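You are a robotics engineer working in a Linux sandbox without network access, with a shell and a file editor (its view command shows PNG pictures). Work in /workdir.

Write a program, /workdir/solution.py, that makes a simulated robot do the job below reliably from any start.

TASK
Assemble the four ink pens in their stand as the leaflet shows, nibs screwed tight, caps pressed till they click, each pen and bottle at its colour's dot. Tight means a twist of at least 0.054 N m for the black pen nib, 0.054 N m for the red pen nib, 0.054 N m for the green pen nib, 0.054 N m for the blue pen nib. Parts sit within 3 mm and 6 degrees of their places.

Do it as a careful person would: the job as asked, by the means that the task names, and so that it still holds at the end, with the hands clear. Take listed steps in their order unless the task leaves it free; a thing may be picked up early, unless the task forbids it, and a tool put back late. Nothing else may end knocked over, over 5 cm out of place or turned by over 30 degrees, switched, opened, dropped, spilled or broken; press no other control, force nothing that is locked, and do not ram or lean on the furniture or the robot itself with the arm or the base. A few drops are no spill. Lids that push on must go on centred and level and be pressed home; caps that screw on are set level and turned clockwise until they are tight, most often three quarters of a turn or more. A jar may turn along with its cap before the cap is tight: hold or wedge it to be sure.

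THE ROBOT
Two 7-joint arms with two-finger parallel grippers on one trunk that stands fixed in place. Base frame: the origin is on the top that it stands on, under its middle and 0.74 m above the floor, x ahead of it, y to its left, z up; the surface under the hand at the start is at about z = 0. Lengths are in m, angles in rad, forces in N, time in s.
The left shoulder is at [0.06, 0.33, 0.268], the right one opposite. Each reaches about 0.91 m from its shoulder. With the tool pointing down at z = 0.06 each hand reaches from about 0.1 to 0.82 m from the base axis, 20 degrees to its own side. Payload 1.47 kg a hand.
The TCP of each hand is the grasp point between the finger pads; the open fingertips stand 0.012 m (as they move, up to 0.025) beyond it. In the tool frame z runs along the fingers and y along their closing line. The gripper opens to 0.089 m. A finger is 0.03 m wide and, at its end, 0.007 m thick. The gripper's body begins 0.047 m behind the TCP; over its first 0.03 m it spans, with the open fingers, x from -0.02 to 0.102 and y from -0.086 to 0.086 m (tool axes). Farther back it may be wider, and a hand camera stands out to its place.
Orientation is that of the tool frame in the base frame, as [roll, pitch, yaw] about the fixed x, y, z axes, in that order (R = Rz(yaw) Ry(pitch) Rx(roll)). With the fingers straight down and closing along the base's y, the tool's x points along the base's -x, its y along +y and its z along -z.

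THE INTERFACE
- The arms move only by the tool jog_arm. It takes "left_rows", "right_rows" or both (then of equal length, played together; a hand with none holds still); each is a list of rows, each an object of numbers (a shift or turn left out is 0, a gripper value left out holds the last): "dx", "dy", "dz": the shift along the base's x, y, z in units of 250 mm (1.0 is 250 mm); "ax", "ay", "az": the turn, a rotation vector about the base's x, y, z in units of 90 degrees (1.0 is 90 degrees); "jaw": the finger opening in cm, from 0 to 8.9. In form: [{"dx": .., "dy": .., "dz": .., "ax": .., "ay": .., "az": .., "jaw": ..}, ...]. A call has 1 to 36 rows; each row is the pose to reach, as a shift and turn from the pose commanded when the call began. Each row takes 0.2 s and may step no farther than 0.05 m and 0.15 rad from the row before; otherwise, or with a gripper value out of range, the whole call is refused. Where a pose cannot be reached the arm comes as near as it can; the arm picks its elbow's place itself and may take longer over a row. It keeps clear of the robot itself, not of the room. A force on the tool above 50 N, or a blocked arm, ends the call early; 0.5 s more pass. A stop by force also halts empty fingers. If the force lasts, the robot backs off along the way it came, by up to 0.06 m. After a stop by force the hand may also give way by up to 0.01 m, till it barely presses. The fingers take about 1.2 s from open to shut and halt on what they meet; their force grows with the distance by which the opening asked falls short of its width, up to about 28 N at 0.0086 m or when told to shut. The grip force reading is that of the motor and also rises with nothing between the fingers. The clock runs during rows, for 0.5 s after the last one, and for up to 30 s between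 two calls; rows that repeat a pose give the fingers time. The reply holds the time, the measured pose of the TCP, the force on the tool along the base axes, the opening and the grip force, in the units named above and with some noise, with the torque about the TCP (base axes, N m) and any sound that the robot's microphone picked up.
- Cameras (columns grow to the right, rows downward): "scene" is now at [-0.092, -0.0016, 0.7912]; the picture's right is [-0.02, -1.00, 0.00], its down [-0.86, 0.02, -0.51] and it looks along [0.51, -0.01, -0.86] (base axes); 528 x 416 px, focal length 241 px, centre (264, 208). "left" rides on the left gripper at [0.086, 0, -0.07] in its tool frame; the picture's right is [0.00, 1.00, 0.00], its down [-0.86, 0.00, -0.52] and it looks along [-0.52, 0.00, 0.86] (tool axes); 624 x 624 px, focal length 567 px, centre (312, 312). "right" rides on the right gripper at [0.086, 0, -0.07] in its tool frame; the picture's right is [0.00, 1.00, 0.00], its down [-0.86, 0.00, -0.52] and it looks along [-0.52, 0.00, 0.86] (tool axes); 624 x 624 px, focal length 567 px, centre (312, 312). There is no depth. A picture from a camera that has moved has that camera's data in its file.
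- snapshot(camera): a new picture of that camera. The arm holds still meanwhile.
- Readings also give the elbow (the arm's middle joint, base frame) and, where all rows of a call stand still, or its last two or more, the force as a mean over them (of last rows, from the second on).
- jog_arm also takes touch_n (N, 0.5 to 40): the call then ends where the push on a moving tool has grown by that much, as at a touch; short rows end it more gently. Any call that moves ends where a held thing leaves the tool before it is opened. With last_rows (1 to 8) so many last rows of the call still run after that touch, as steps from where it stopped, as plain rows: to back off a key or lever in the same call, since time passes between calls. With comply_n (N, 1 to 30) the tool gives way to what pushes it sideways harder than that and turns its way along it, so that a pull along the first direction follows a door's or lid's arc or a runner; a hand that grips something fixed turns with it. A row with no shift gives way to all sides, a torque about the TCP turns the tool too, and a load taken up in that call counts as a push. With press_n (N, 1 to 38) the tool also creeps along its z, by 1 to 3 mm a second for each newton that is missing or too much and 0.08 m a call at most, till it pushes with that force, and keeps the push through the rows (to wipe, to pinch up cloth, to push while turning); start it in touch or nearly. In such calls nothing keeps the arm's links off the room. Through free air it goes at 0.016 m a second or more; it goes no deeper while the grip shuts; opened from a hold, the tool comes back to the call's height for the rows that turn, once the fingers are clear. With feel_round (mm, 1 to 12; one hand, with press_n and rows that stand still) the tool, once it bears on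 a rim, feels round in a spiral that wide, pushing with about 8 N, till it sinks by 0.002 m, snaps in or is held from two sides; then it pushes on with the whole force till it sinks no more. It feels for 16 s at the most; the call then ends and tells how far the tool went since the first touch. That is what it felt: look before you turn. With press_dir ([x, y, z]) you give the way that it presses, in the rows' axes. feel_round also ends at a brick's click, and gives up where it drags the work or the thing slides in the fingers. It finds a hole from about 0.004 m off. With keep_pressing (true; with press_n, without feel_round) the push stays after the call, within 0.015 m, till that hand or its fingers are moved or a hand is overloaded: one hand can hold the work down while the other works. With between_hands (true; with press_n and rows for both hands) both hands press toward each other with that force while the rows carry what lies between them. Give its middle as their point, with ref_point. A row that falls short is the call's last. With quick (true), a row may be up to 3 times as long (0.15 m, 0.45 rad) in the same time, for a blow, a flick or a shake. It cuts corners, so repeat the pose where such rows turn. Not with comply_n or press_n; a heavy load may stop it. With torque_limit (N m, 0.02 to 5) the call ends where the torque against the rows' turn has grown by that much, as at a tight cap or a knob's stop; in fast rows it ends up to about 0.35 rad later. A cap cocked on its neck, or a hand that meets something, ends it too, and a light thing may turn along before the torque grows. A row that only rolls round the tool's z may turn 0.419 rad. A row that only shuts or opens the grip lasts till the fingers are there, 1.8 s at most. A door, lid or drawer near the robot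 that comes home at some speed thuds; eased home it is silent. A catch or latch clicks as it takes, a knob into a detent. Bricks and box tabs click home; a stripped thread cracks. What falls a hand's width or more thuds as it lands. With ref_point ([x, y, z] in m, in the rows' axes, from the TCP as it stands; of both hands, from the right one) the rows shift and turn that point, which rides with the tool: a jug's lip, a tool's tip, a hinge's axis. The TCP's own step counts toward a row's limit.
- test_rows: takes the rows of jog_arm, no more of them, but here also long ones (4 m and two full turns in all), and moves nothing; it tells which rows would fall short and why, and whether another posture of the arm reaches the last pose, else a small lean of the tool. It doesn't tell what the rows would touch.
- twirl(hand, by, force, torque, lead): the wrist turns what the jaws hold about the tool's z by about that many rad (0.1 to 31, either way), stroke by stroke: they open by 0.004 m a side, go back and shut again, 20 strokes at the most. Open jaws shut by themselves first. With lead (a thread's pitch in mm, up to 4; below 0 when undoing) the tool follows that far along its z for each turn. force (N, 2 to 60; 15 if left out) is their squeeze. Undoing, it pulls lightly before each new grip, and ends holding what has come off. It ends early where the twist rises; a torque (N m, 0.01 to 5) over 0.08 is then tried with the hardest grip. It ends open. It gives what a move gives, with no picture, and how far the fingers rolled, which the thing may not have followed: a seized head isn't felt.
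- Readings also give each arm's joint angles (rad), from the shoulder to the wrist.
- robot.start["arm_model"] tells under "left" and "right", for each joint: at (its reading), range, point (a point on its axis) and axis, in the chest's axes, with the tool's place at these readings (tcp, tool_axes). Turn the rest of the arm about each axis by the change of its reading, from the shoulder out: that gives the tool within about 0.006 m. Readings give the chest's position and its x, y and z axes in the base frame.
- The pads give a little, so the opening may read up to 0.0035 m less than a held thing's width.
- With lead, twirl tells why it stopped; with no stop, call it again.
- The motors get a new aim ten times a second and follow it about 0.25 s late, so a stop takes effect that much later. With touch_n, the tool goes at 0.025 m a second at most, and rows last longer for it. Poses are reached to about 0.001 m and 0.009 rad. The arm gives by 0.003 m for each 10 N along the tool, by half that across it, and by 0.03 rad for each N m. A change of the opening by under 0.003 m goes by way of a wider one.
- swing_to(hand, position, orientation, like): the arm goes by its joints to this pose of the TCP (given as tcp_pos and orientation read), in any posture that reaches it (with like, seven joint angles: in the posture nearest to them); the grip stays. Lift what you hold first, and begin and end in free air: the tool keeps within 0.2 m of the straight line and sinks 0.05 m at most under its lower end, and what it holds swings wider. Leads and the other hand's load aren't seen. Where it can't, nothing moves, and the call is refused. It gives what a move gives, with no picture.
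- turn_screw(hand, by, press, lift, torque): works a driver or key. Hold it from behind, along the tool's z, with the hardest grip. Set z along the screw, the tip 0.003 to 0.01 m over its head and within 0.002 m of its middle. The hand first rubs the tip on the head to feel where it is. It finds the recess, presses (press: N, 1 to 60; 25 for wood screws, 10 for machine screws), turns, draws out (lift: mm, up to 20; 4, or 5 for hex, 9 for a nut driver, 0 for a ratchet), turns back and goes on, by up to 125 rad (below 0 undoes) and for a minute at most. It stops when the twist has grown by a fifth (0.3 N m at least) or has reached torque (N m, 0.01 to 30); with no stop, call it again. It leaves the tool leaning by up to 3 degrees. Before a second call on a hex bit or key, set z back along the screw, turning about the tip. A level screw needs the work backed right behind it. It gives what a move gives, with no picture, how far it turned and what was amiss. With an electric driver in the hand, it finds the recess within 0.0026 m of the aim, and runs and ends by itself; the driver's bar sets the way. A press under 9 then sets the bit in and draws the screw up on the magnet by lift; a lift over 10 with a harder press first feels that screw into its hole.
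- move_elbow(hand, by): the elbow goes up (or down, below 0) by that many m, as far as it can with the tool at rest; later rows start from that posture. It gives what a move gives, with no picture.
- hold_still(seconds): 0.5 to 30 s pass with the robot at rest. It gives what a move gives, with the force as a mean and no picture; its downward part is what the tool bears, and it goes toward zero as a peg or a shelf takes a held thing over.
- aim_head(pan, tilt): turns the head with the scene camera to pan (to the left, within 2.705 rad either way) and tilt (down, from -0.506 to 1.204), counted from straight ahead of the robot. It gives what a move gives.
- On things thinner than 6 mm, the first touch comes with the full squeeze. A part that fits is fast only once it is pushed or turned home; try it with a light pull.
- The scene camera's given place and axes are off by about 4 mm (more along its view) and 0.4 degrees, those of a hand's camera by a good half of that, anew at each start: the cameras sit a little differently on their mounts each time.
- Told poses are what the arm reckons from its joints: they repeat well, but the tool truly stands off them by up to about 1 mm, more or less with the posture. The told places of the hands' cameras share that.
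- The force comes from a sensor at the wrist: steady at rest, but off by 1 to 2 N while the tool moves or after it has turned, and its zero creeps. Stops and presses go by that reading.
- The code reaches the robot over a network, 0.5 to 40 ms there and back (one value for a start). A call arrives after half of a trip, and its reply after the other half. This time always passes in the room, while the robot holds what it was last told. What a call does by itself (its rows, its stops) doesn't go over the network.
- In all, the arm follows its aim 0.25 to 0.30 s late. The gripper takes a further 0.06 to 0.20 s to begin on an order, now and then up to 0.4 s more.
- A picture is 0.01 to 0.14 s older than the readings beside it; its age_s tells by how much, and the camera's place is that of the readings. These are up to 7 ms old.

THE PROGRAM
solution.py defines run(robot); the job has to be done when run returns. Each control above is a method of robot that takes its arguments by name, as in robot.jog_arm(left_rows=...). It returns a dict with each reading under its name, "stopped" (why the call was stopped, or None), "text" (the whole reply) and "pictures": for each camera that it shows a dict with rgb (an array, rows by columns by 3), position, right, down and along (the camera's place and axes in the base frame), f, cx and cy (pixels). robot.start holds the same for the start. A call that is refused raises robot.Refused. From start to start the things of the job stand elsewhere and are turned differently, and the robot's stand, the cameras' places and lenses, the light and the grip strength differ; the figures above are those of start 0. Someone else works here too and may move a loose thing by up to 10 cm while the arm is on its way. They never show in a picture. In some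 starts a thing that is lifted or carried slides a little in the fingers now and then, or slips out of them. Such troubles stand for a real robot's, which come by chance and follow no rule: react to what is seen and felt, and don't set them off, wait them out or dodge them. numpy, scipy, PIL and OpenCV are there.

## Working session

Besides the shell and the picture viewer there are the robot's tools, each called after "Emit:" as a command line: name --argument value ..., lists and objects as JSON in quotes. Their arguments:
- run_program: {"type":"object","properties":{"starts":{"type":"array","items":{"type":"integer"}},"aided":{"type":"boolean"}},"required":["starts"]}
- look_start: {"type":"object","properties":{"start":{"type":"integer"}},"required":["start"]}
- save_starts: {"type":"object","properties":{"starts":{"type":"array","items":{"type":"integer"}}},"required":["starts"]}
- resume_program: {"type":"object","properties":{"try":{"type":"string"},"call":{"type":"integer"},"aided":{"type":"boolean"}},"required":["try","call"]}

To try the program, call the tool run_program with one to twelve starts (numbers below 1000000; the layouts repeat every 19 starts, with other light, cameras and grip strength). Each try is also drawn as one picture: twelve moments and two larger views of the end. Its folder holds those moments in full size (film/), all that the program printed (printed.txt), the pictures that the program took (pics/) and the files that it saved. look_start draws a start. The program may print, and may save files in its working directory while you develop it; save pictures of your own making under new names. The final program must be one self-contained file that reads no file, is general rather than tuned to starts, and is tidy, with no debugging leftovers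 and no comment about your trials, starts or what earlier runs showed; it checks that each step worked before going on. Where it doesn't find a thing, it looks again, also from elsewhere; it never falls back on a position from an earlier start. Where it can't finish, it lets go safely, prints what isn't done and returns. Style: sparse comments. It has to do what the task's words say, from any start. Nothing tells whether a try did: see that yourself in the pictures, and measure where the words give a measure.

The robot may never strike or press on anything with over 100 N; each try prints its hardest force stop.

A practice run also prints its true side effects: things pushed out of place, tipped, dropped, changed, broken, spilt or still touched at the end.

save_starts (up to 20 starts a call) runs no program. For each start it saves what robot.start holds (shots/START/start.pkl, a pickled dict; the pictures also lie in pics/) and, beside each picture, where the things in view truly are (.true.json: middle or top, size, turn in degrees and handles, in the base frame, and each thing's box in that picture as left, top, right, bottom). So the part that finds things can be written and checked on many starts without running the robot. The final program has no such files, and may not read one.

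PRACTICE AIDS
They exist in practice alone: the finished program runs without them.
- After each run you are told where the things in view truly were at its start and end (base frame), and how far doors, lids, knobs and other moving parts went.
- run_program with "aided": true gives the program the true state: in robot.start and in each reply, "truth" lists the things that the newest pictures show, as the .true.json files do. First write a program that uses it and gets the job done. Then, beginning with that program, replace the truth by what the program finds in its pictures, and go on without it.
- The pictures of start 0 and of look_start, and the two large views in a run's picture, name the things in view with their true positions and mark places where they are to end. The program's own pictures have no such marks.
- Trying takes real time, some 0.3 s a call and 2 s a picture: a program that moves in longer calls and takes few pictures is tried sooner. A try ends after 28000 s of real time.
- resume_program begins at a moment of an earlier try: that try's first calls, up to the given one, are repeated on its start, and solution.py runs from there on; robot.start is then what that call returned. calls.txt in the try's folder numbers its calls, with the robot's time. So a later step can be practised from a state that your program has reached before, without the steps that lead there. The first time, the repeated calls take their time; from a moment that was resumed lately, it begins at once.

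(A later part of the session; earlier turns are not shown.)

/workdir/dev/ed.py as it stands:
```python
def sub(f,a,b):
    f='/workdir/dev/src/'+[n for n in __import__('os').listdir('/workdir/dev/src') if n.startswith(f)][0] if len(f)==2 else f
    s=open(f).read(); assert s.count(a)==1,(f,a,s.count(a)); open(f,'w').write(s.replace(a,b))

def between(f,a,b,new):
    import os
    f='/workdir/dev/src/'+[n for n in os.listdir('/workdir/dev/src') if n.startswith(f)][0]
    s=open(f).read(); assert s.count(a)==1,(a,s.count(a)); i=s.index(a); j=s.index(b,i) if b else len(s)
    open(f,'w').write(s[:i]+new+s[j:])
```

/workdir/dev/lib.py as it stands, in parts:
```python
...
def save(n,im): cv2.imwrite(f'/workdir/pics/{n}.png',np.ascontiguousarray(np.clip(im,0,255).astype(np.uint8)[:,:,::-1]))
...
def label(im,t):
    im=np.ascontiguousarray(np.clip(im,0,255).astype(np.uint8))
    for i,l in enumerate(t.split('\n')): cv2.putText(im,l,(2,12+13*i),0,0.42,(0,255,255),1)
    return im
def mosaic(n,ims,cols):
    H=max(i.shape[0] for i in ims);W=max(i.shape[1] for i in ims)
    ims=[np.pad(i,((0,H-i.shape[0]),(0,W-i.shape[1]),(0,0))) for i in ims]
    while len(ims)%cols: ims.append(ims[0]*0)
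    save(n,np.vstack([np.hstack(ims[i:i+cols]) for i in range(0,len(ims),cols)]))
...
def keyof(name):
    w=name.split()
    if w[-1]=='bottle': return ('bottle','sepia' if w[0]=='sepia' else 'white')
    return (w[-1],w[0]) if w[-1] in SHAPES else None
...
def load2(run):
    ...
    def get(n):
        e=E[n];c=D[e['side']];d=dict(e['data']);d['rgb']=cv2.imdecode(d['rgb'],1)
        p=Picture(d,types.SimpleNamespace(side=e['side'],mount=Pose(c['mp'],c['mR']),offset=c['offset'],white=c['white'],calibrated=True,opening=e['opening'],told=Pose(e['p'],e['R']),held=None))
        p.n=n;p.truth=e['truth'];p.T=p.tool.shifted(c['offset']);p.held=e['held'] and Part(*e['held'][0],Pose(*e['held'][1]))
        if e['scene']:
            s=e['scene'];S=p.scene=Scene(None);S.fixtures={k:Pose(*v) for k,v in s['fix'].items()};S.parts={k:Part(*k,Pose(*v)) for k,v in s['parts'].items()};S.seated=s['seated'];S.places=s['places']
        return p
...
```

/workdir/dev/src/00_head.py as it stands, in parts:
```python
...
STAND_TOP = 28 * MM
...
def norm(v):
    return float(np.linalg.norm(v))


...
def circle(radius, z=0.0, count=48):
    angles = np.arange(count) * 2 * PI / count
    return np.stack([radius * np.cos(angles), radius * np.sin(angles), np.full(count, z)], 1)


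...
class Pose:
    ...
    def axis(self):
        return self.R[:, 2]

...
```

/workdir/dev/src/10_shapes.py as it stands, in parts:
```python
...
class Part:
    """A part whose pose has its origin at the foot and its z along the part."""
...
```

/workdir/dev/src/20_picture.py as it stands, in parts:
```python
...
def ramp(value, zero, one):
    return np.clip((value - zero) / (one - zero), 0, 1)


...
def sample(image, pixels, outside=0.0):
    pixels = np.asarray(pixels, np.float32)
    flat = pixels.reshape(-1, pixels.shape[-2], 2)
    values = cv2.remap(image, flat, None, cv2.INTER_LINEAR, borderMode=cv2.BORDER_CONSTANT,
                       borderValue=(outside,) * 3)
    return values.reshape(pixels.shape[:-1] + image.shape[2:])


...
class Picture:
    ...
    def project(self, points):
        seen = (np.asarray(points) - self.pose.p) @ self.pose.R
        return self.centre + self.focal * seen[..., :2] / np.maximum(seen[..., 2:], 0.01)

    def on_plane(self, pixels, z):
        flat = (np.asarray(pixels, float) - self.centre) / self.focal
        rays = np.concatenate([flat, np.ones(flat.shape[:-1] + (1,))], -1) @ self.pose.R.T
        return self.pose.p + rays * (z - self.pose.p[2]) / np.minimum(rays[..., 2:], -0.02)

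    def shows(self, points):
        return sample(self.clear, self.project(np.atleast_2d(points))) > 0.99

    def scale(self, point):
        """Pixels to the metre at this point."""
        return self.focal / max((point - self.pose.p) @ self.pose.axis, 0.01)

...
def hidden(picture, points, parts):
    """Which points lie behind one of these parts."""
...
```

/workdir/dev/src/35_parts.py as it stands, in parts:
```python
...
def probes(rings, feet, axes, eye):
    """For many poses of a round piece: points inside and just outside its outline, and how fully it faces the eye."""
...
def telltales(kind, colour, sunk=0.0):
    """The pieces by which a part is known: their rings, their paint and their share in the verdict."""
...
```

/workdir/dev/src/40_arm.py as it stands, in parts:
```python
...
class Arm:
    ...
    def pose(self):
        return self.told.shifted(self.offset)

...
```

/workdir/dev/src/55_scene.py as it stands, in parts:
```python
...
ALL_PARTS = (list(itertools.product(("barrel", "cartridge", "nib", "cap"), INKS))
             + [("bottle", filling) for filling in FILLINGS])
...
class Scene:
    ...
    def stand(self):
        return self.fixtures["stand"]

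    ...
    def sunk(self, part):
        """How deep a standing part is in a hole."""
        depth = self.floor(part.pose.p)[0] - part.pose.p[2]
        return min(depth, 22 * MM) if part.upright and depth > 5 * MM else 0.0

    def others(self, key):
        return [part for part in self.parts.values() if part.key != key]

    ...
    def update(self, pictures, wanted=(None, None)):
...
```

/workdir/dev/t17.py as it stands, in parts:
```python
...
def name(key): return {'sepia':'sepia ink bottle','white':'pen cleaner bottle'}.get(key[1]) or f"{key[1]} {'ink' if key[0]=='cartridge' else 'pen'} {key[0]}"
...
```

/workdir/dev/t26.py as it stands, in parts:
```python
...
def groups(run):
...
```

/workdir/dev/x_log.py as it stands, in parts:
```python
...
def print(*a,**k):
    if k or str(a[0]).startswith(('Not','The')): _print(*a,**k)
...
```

View /workdir/pics/a.png

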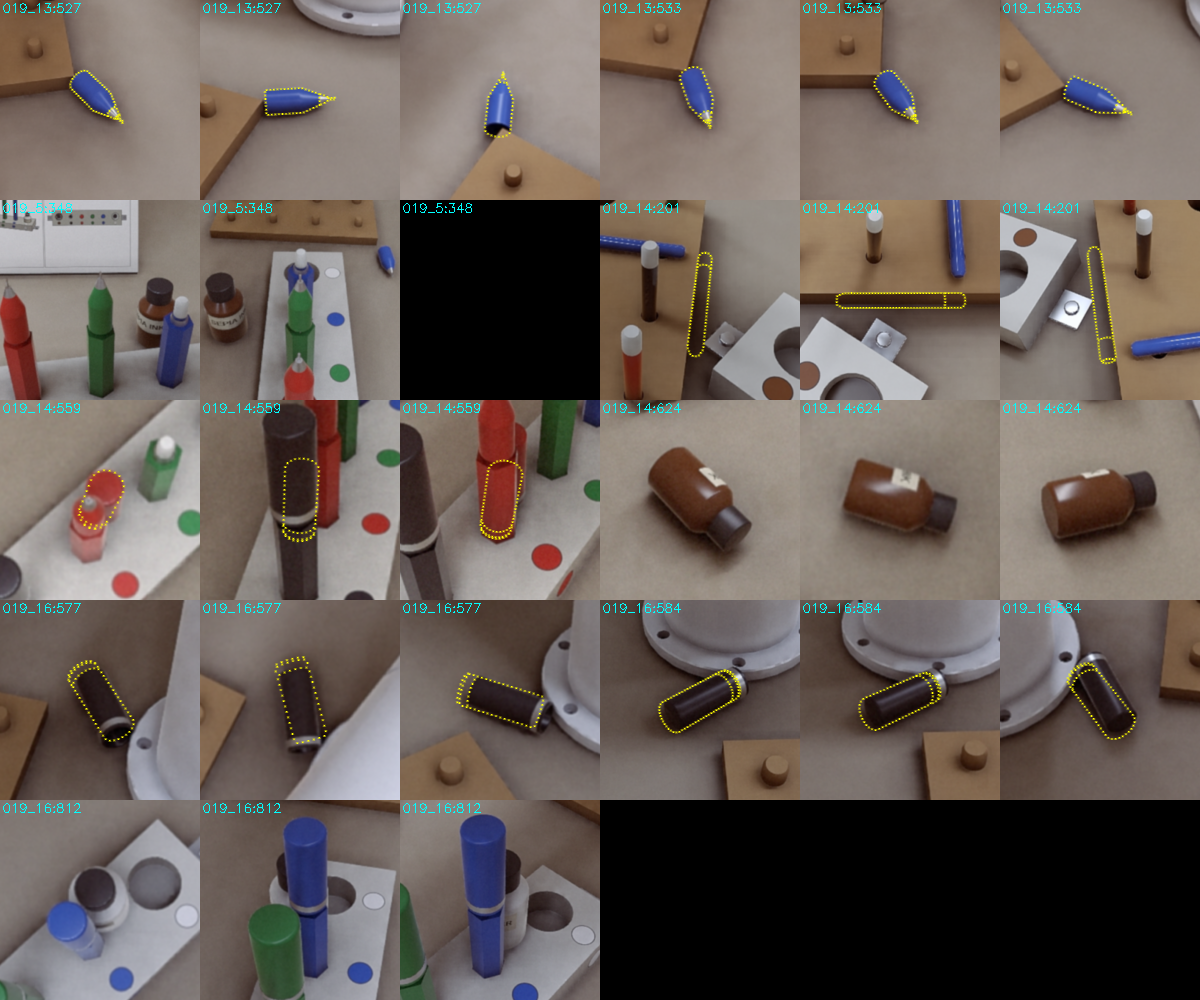

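```bash
cd /workdir/dev && cat > t28.py <<'E'
from t26 import *
ims=[]
for a in sys.argv[1:]:
    run,n=a.split(':'); G,get=groups(run.replace('_','_start')); key,ns=[g for g in G if g[1][0]==int(n)][0]; P=[get(n) for n in ns]
    T=[t for p in P for t in p.truth if t['name']==name(key)]; c=np.array(T[0]['centre'])
    for src in (lambda p:255*(p.image/255)**.8, paints):
      for p in P:
        u=p.project(c); k=100/(p.scale(c)*0.06); M=np.array([[-k,0,100+k*u[0]],[0,-k,100+k*u[1]]])
        ims.append(label(cv2.warpAffine(src(p).astype(np.uint8),M,(200,200),flags=cv2.INTER_CUBIC),a))
mosaic('a',ims,6)
E
python3 t28.py 019_14:201 019_14:624 019_16:577 019_16:584
```

```text
(no output)
```

View /workdir/pics/a.png

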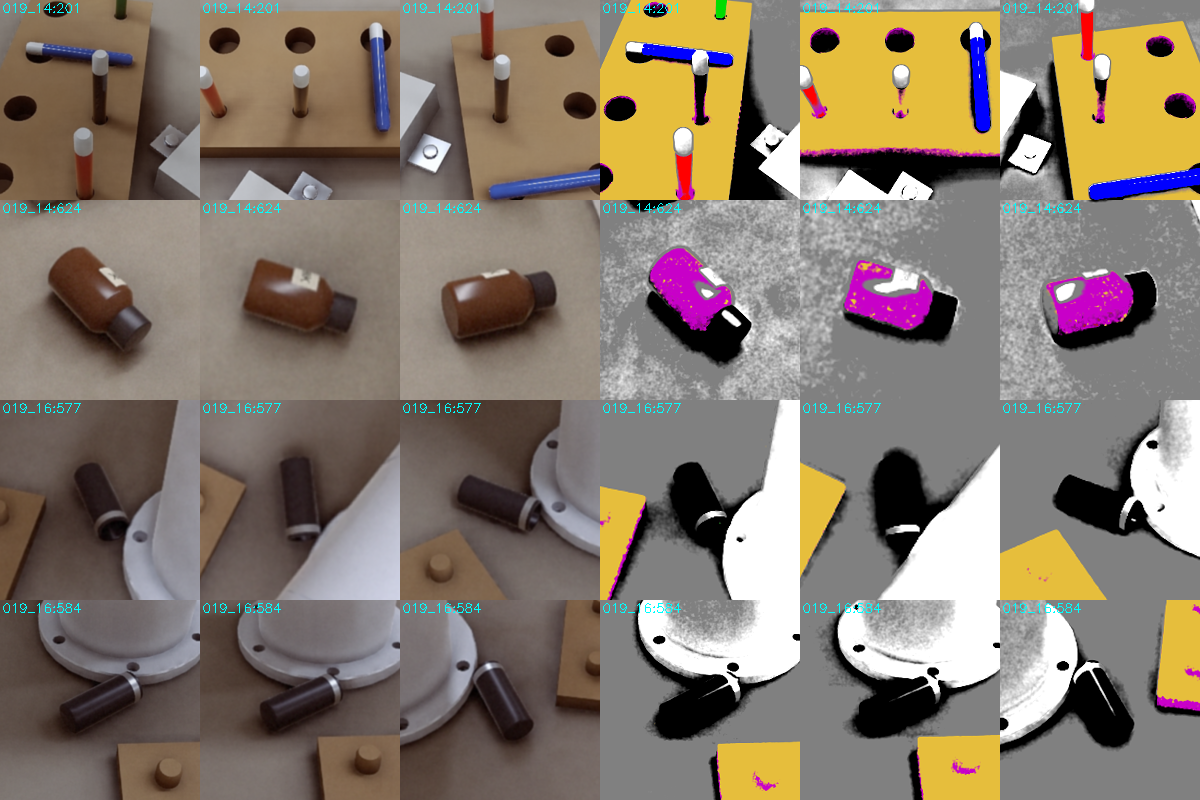

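```bash
cd /workdir/dev && cat > t29.py <<'E'
from t26 import *
X=[]
for run in sorted(glob.glob('/workdir/runs/01[59]_*')):
    D,E,get=load2(run)
    for n in sorted(E)[20::3]:
        e=E[n]
        if not e['scene'] or e['held']: continue
        p=get(n); im=p.image/p.white.astype(np.float32); warm=(p.clear>0)&(im[...,0]>1.1*im[...,2]); L=np.log(im/np.median(np.append(im[warm,0],120))+.05).astype(np.float32)
        later=[E[m] for m in sorted(E) if m>=n][:8]
        for t in p.truth:
            k=keyof(t['name'])
            if not k or not(k[1]=='black' or k[0]=='bottle') or k[0]=='cartridge' or k in p.scene.seated: continue
            qs=[Part(*k,Pose(*l['scene']['parts'][k])) for l in later if k in l['scene']['parts']]; qs=[q for q in qs if norm(q.middle-t['centre'])<.0025]
            if not qs: continue
            q=qs[0]; ins,out,tr=probes(telltales(*k,p.scene.sunk(q))[0][0],q.pose.p[None],q.pose.axis[None],p.pose.p)
            if tr[0]<.6 or not p.shows(out[0]).all() or hidden(p,out[0],p.scene.others(k)).any(): continue
            for lab,pts in ((1,ins[0]),(0,out[0])):
                for v in sample(L,p.project(pts)): X.append((lab,not q.upright,*v))
X=np.array(X); np.save('/tmp/X.npy',X); print(len(X),X[:,1].mean())
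im=np.full((600,1000,3),255,np.uint8)
for lab,ly,r,g,b in X[np.random.permutation(len(X))]:
    cv2.circle(im,(int((r-b+.3)*400+500*ly),int(-(max(r,g,b)-.5)*200)),1,(0,0,0) if lab else (230,120,0),-1)
for ly in (0,1):
  for v in (-.25,-.55):
    P=lambda d:(int((d+.3)*400+500*ly),int(-((v-.7*d)/1.35-.5)*200)); cv2.line(im,P(-.3),P(.9),(0,0,255),1)
  for d in (0,.25,.5): cv2.line(im,(int((d+.3)*400+500*ly),0),(int((d+.3)*400+500*ly),600),(0,200,0),1)
for l in (0,-1,-2): cv2.line(im,(0,int(-(l-.5)*200)),(1000,int(-(l-.5)*200)),(0,200,0),1)
save('a',im)
E
python3 t29.py
```

```text
13396 0.18781725888324874
```

View /workdir/pics/a.png

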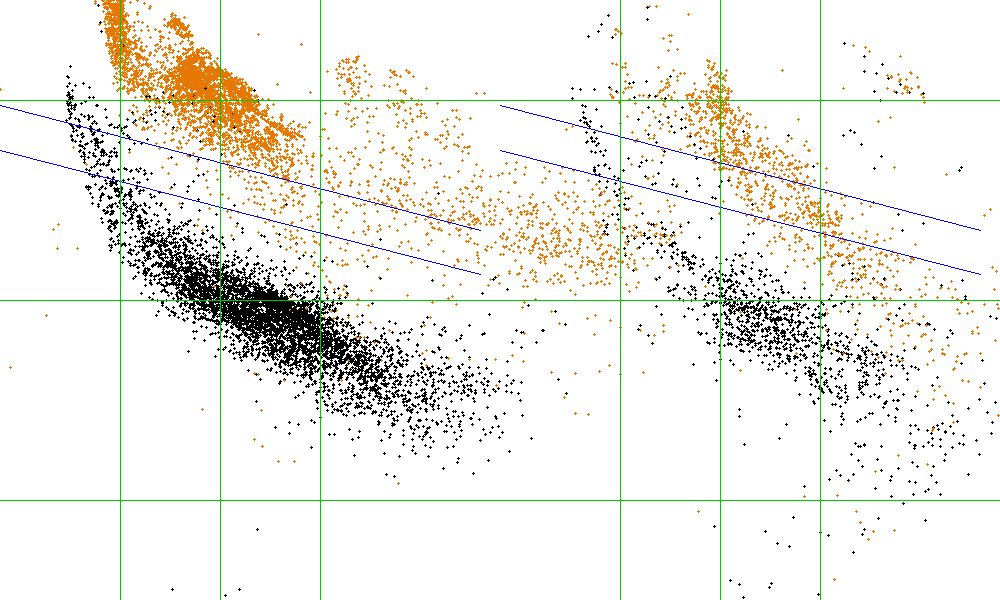

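```bash
cd /workdir/dev && cat > t30.py <<'E'
# initial surveys of runs: finds all 18?  prints min scores per kind of black things
from t26 import *
import lib
def survey(run):
    D,E,get=load2(run); n0=[int(l.split()[0]) for l in open(run+'/log.txt') if 'ADVANCE' in l][0]
    P=[get(n) for n in sorted(E) if n<=n0]; S=get([n for n in sorted(E) if n>n0][0]).scene
    P=[p for p in P if norm(p.on_plane(p.centre,STAND_TOP)-S.stand([-.01,0,0]))>0.012 or norm(p.pose.p-S.stand.p)>.42]
    T={}
    for n in sorted(E)[::-1]:
        for t in E[n]['truth'] or []:
            if n<=n0: T[keyof(t['name'])]=t
    S.parts={}; log=[]; lib.note=lambda *a: log.append(a); S.update(P)
    bad=[(k,'none' if k not in S.parts else round(norm(S.parts[k].middle-T[k]['centre'])*1000)) for k in ALL_PARTS if k not in S.parts or k in T and norm(S.parts[k].middle-T[k]['centre'])>.004]
    print(run.split('/')[-1],bad,' '.join(f"{l[1].kind[:3]} {l[2][0]:.2f}/{l[3]:.2f}" for l in sorted(log,key=lambda l:l[1].key) if l[1].colour in('black','sepia','white')))
for r in sorted(glob.glob('/workdir/runs/'+sys.argv[1])): survey(r)
E
(python3 t30.py '015_*' > /tmp/a.txt & python3 t30.py '019_*' > /tmp/b.txt; wait); cat /tmp/a.txt /tmp/b.txt
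python3 - <<'E'
from ed import sub,between
sub('20','''plain * ramp(light + 0.7 * warmth, -0.25, -0.55)''','''plain * ramp(light + 1.3 * (r - b), -0.12, -0.36)''')
sub('20','''np.minimum(maps["black"] + maps["sepia"], 1)''','''np.minimum(plain * ramp(light + 0.7 * warmth, -0.25, -0.55) + maps["sepia"], 1)''')
E
(python3 t30.py '015_*' > /tmp/a.txt & python3 t30.py '019_*' > /tmp/b.txt; wait); cat /tmp/a.txt /tmp/b.txt
(python3 t26.py all 019_start{4,10,13} > /tmp/a.txt &  python3 t26.py all 019_start{5,14,16} > /tmp/b.txt; wait); cat /tmp/a.txt /tmp/b.txt | sed -E 's/ [a-z]+-[a-z]+( ok)+(;|$)//g'
```

```text
015_start0 [] bar 0.85/0.91 bot 0.74/0.85 bot 0.82/0.95 cap 0.60/0.90 car 0.65/0.88 nib 0.84/0.88
015_start10 [] bar 0.80/0.91 bot 0.77/0.91 bot 0.81/0.82 cap 0.58/0.85 car 0.70/0.84 nib 0.75/0.89
015_start14 [] bar 0.86/0.93 bot 0.73/0.87 bot 0.87/0.94 cap 0.76/0.87 car 0.57/0.84 nib 0.79/0.92
015_start16 [] bar 0.85/0.94 bot 0.72/0.86 bot 0.79/0.72 cap 0.68/0.86 car 0.68/0.93 nib 0.57/0.85
015_start4 [] bar 0.85/0.94 bot 0.80/0.90 bot 0.82/0.94 cap 0.74/0.93 car 0.67/0.92 nib 0.76/0.89
015_start8 [] bar 0.88/0.82 bot 0.76/0.86 bot 0.82/0.95 cap 0.78/0.96 car 0.67/0.96 nib 0.73/0.90
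019_start10 [] bar 0.81/0.90 bot 0.77/0.84 bot 0.81/0.77 cap 0.59/0.89 car 0.68/0.84 nib 0.73/0.87
019_start13 [] bar 0.95/0.92 bot 0.71/0.75 bot 0.83/0.82 cap 0.84/0.91 car 0.75/0.88 nib 0.71/0.78
019_start14 [] bar 0.87/0.93 bot 0.72/0.85 bot 0.86/0.95 cap 0.77/0.86 car 0.58/0.88 nib 0.79/0.90
019_start16 [] bar 0.88/0.94 bot 0.73/0.85 bot 0.79/0.81 cap 0.65/0.85 car 0.69/0.96 nib 0.57/0.86
019_start4 [] bar 0.87/0.95 bot 0.81/0.90 bot 0.82/0.89 cap 0.74/0.93 car 0.69/0.95 nib 0.76/0.93
019_start5 [] bar 0.82/0.91 bot 0.78/0.93 bot 0.77/0.92 cap 0.88/0.92 car 0.69/0.83 nib 0.77/0.80
015_start0 [] bar 0.62/0.91 bot 0.78/0.85 bot 0.82/0.95 cap 0.78/0.83 car 0.65/0.88 nib 0.70/0.88
015_start10 [] bar 0.57/0.90 bot 0.82/0.90 bot 0.81/0.82 cap 0.78/0.86 car 0.70/0.84 nib 0.88/0.88
015_start14 [] bar 0.57/0.93 bot 0.78/0.87 bot 0.87/0.94 cap 0.79/0.87 car 0.57/0.84 nib 0.63/0.92
015_start16 [] bar 0.71/0.94 bot 0.78/0.86 bot 0.79/0.73 cap 0.85/0.85 car 0.68/0.93 nib 0.63/0.85
015_start4 [] bar 0.72/0.95 bot 0.80/0.90 bot 0.81/0.94 cap 0.90/0.94 car 0.67/0.92 nib 0.69/0.89
015_start8 [] bar 0.73/0.82 bot 0.79/0.85 bot 0.82/0.95 cap 0.87/0.96 car 0.67/0.96 nib 0.90/0.90
019_start10 [] bar 0.61/0.91 bot 0.81/0.86 bot 0.81/0.77 cap 0.76/0.91 car 0.68/0.84 nib 0.88/0.87
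019_start13 [] bar 0.78/0.92 bot 0.76/0.78 bot 0.83/0.82 cap 0.85/0.91 car 0.75/0.88 nib 0.73/0.79
019_start14 [] bar 0.56/0.93 bot 0.78/0.85 bot 0.86/0.95 cap 0.74/0.87 car 0.58/0.88 nib 0.63/0.90
019_start16 [] bar 0.73/0.94 bot 0.77/0.87 bot 0.79/0.81 cap 0.87/0.84 car 0.69/0.96 nib 0.63/0.87
019_start4 [] bar 0.74/0.95 bot 0.80/0.91 bot 0.81/0.88 cap 0.90/0.94 car 0.69/0.95 nib 0.69/0.93
019_start5 [] bar 0.52/0.91 bot 0.79/0.93 bot 0.79/0.92 cap 0.86/0.90 car 0.69/0.83 nib 0.78/0.81
019_start4
019_start10
019_start13 blu-nib FALSE@527 FALSE@533 FALSE@539;
019_start5 gre-nib MISS2@348;
019_start14 red-cap ok FALSE@559;
019_start16 whi-bot ok MISS3@812 ok
```

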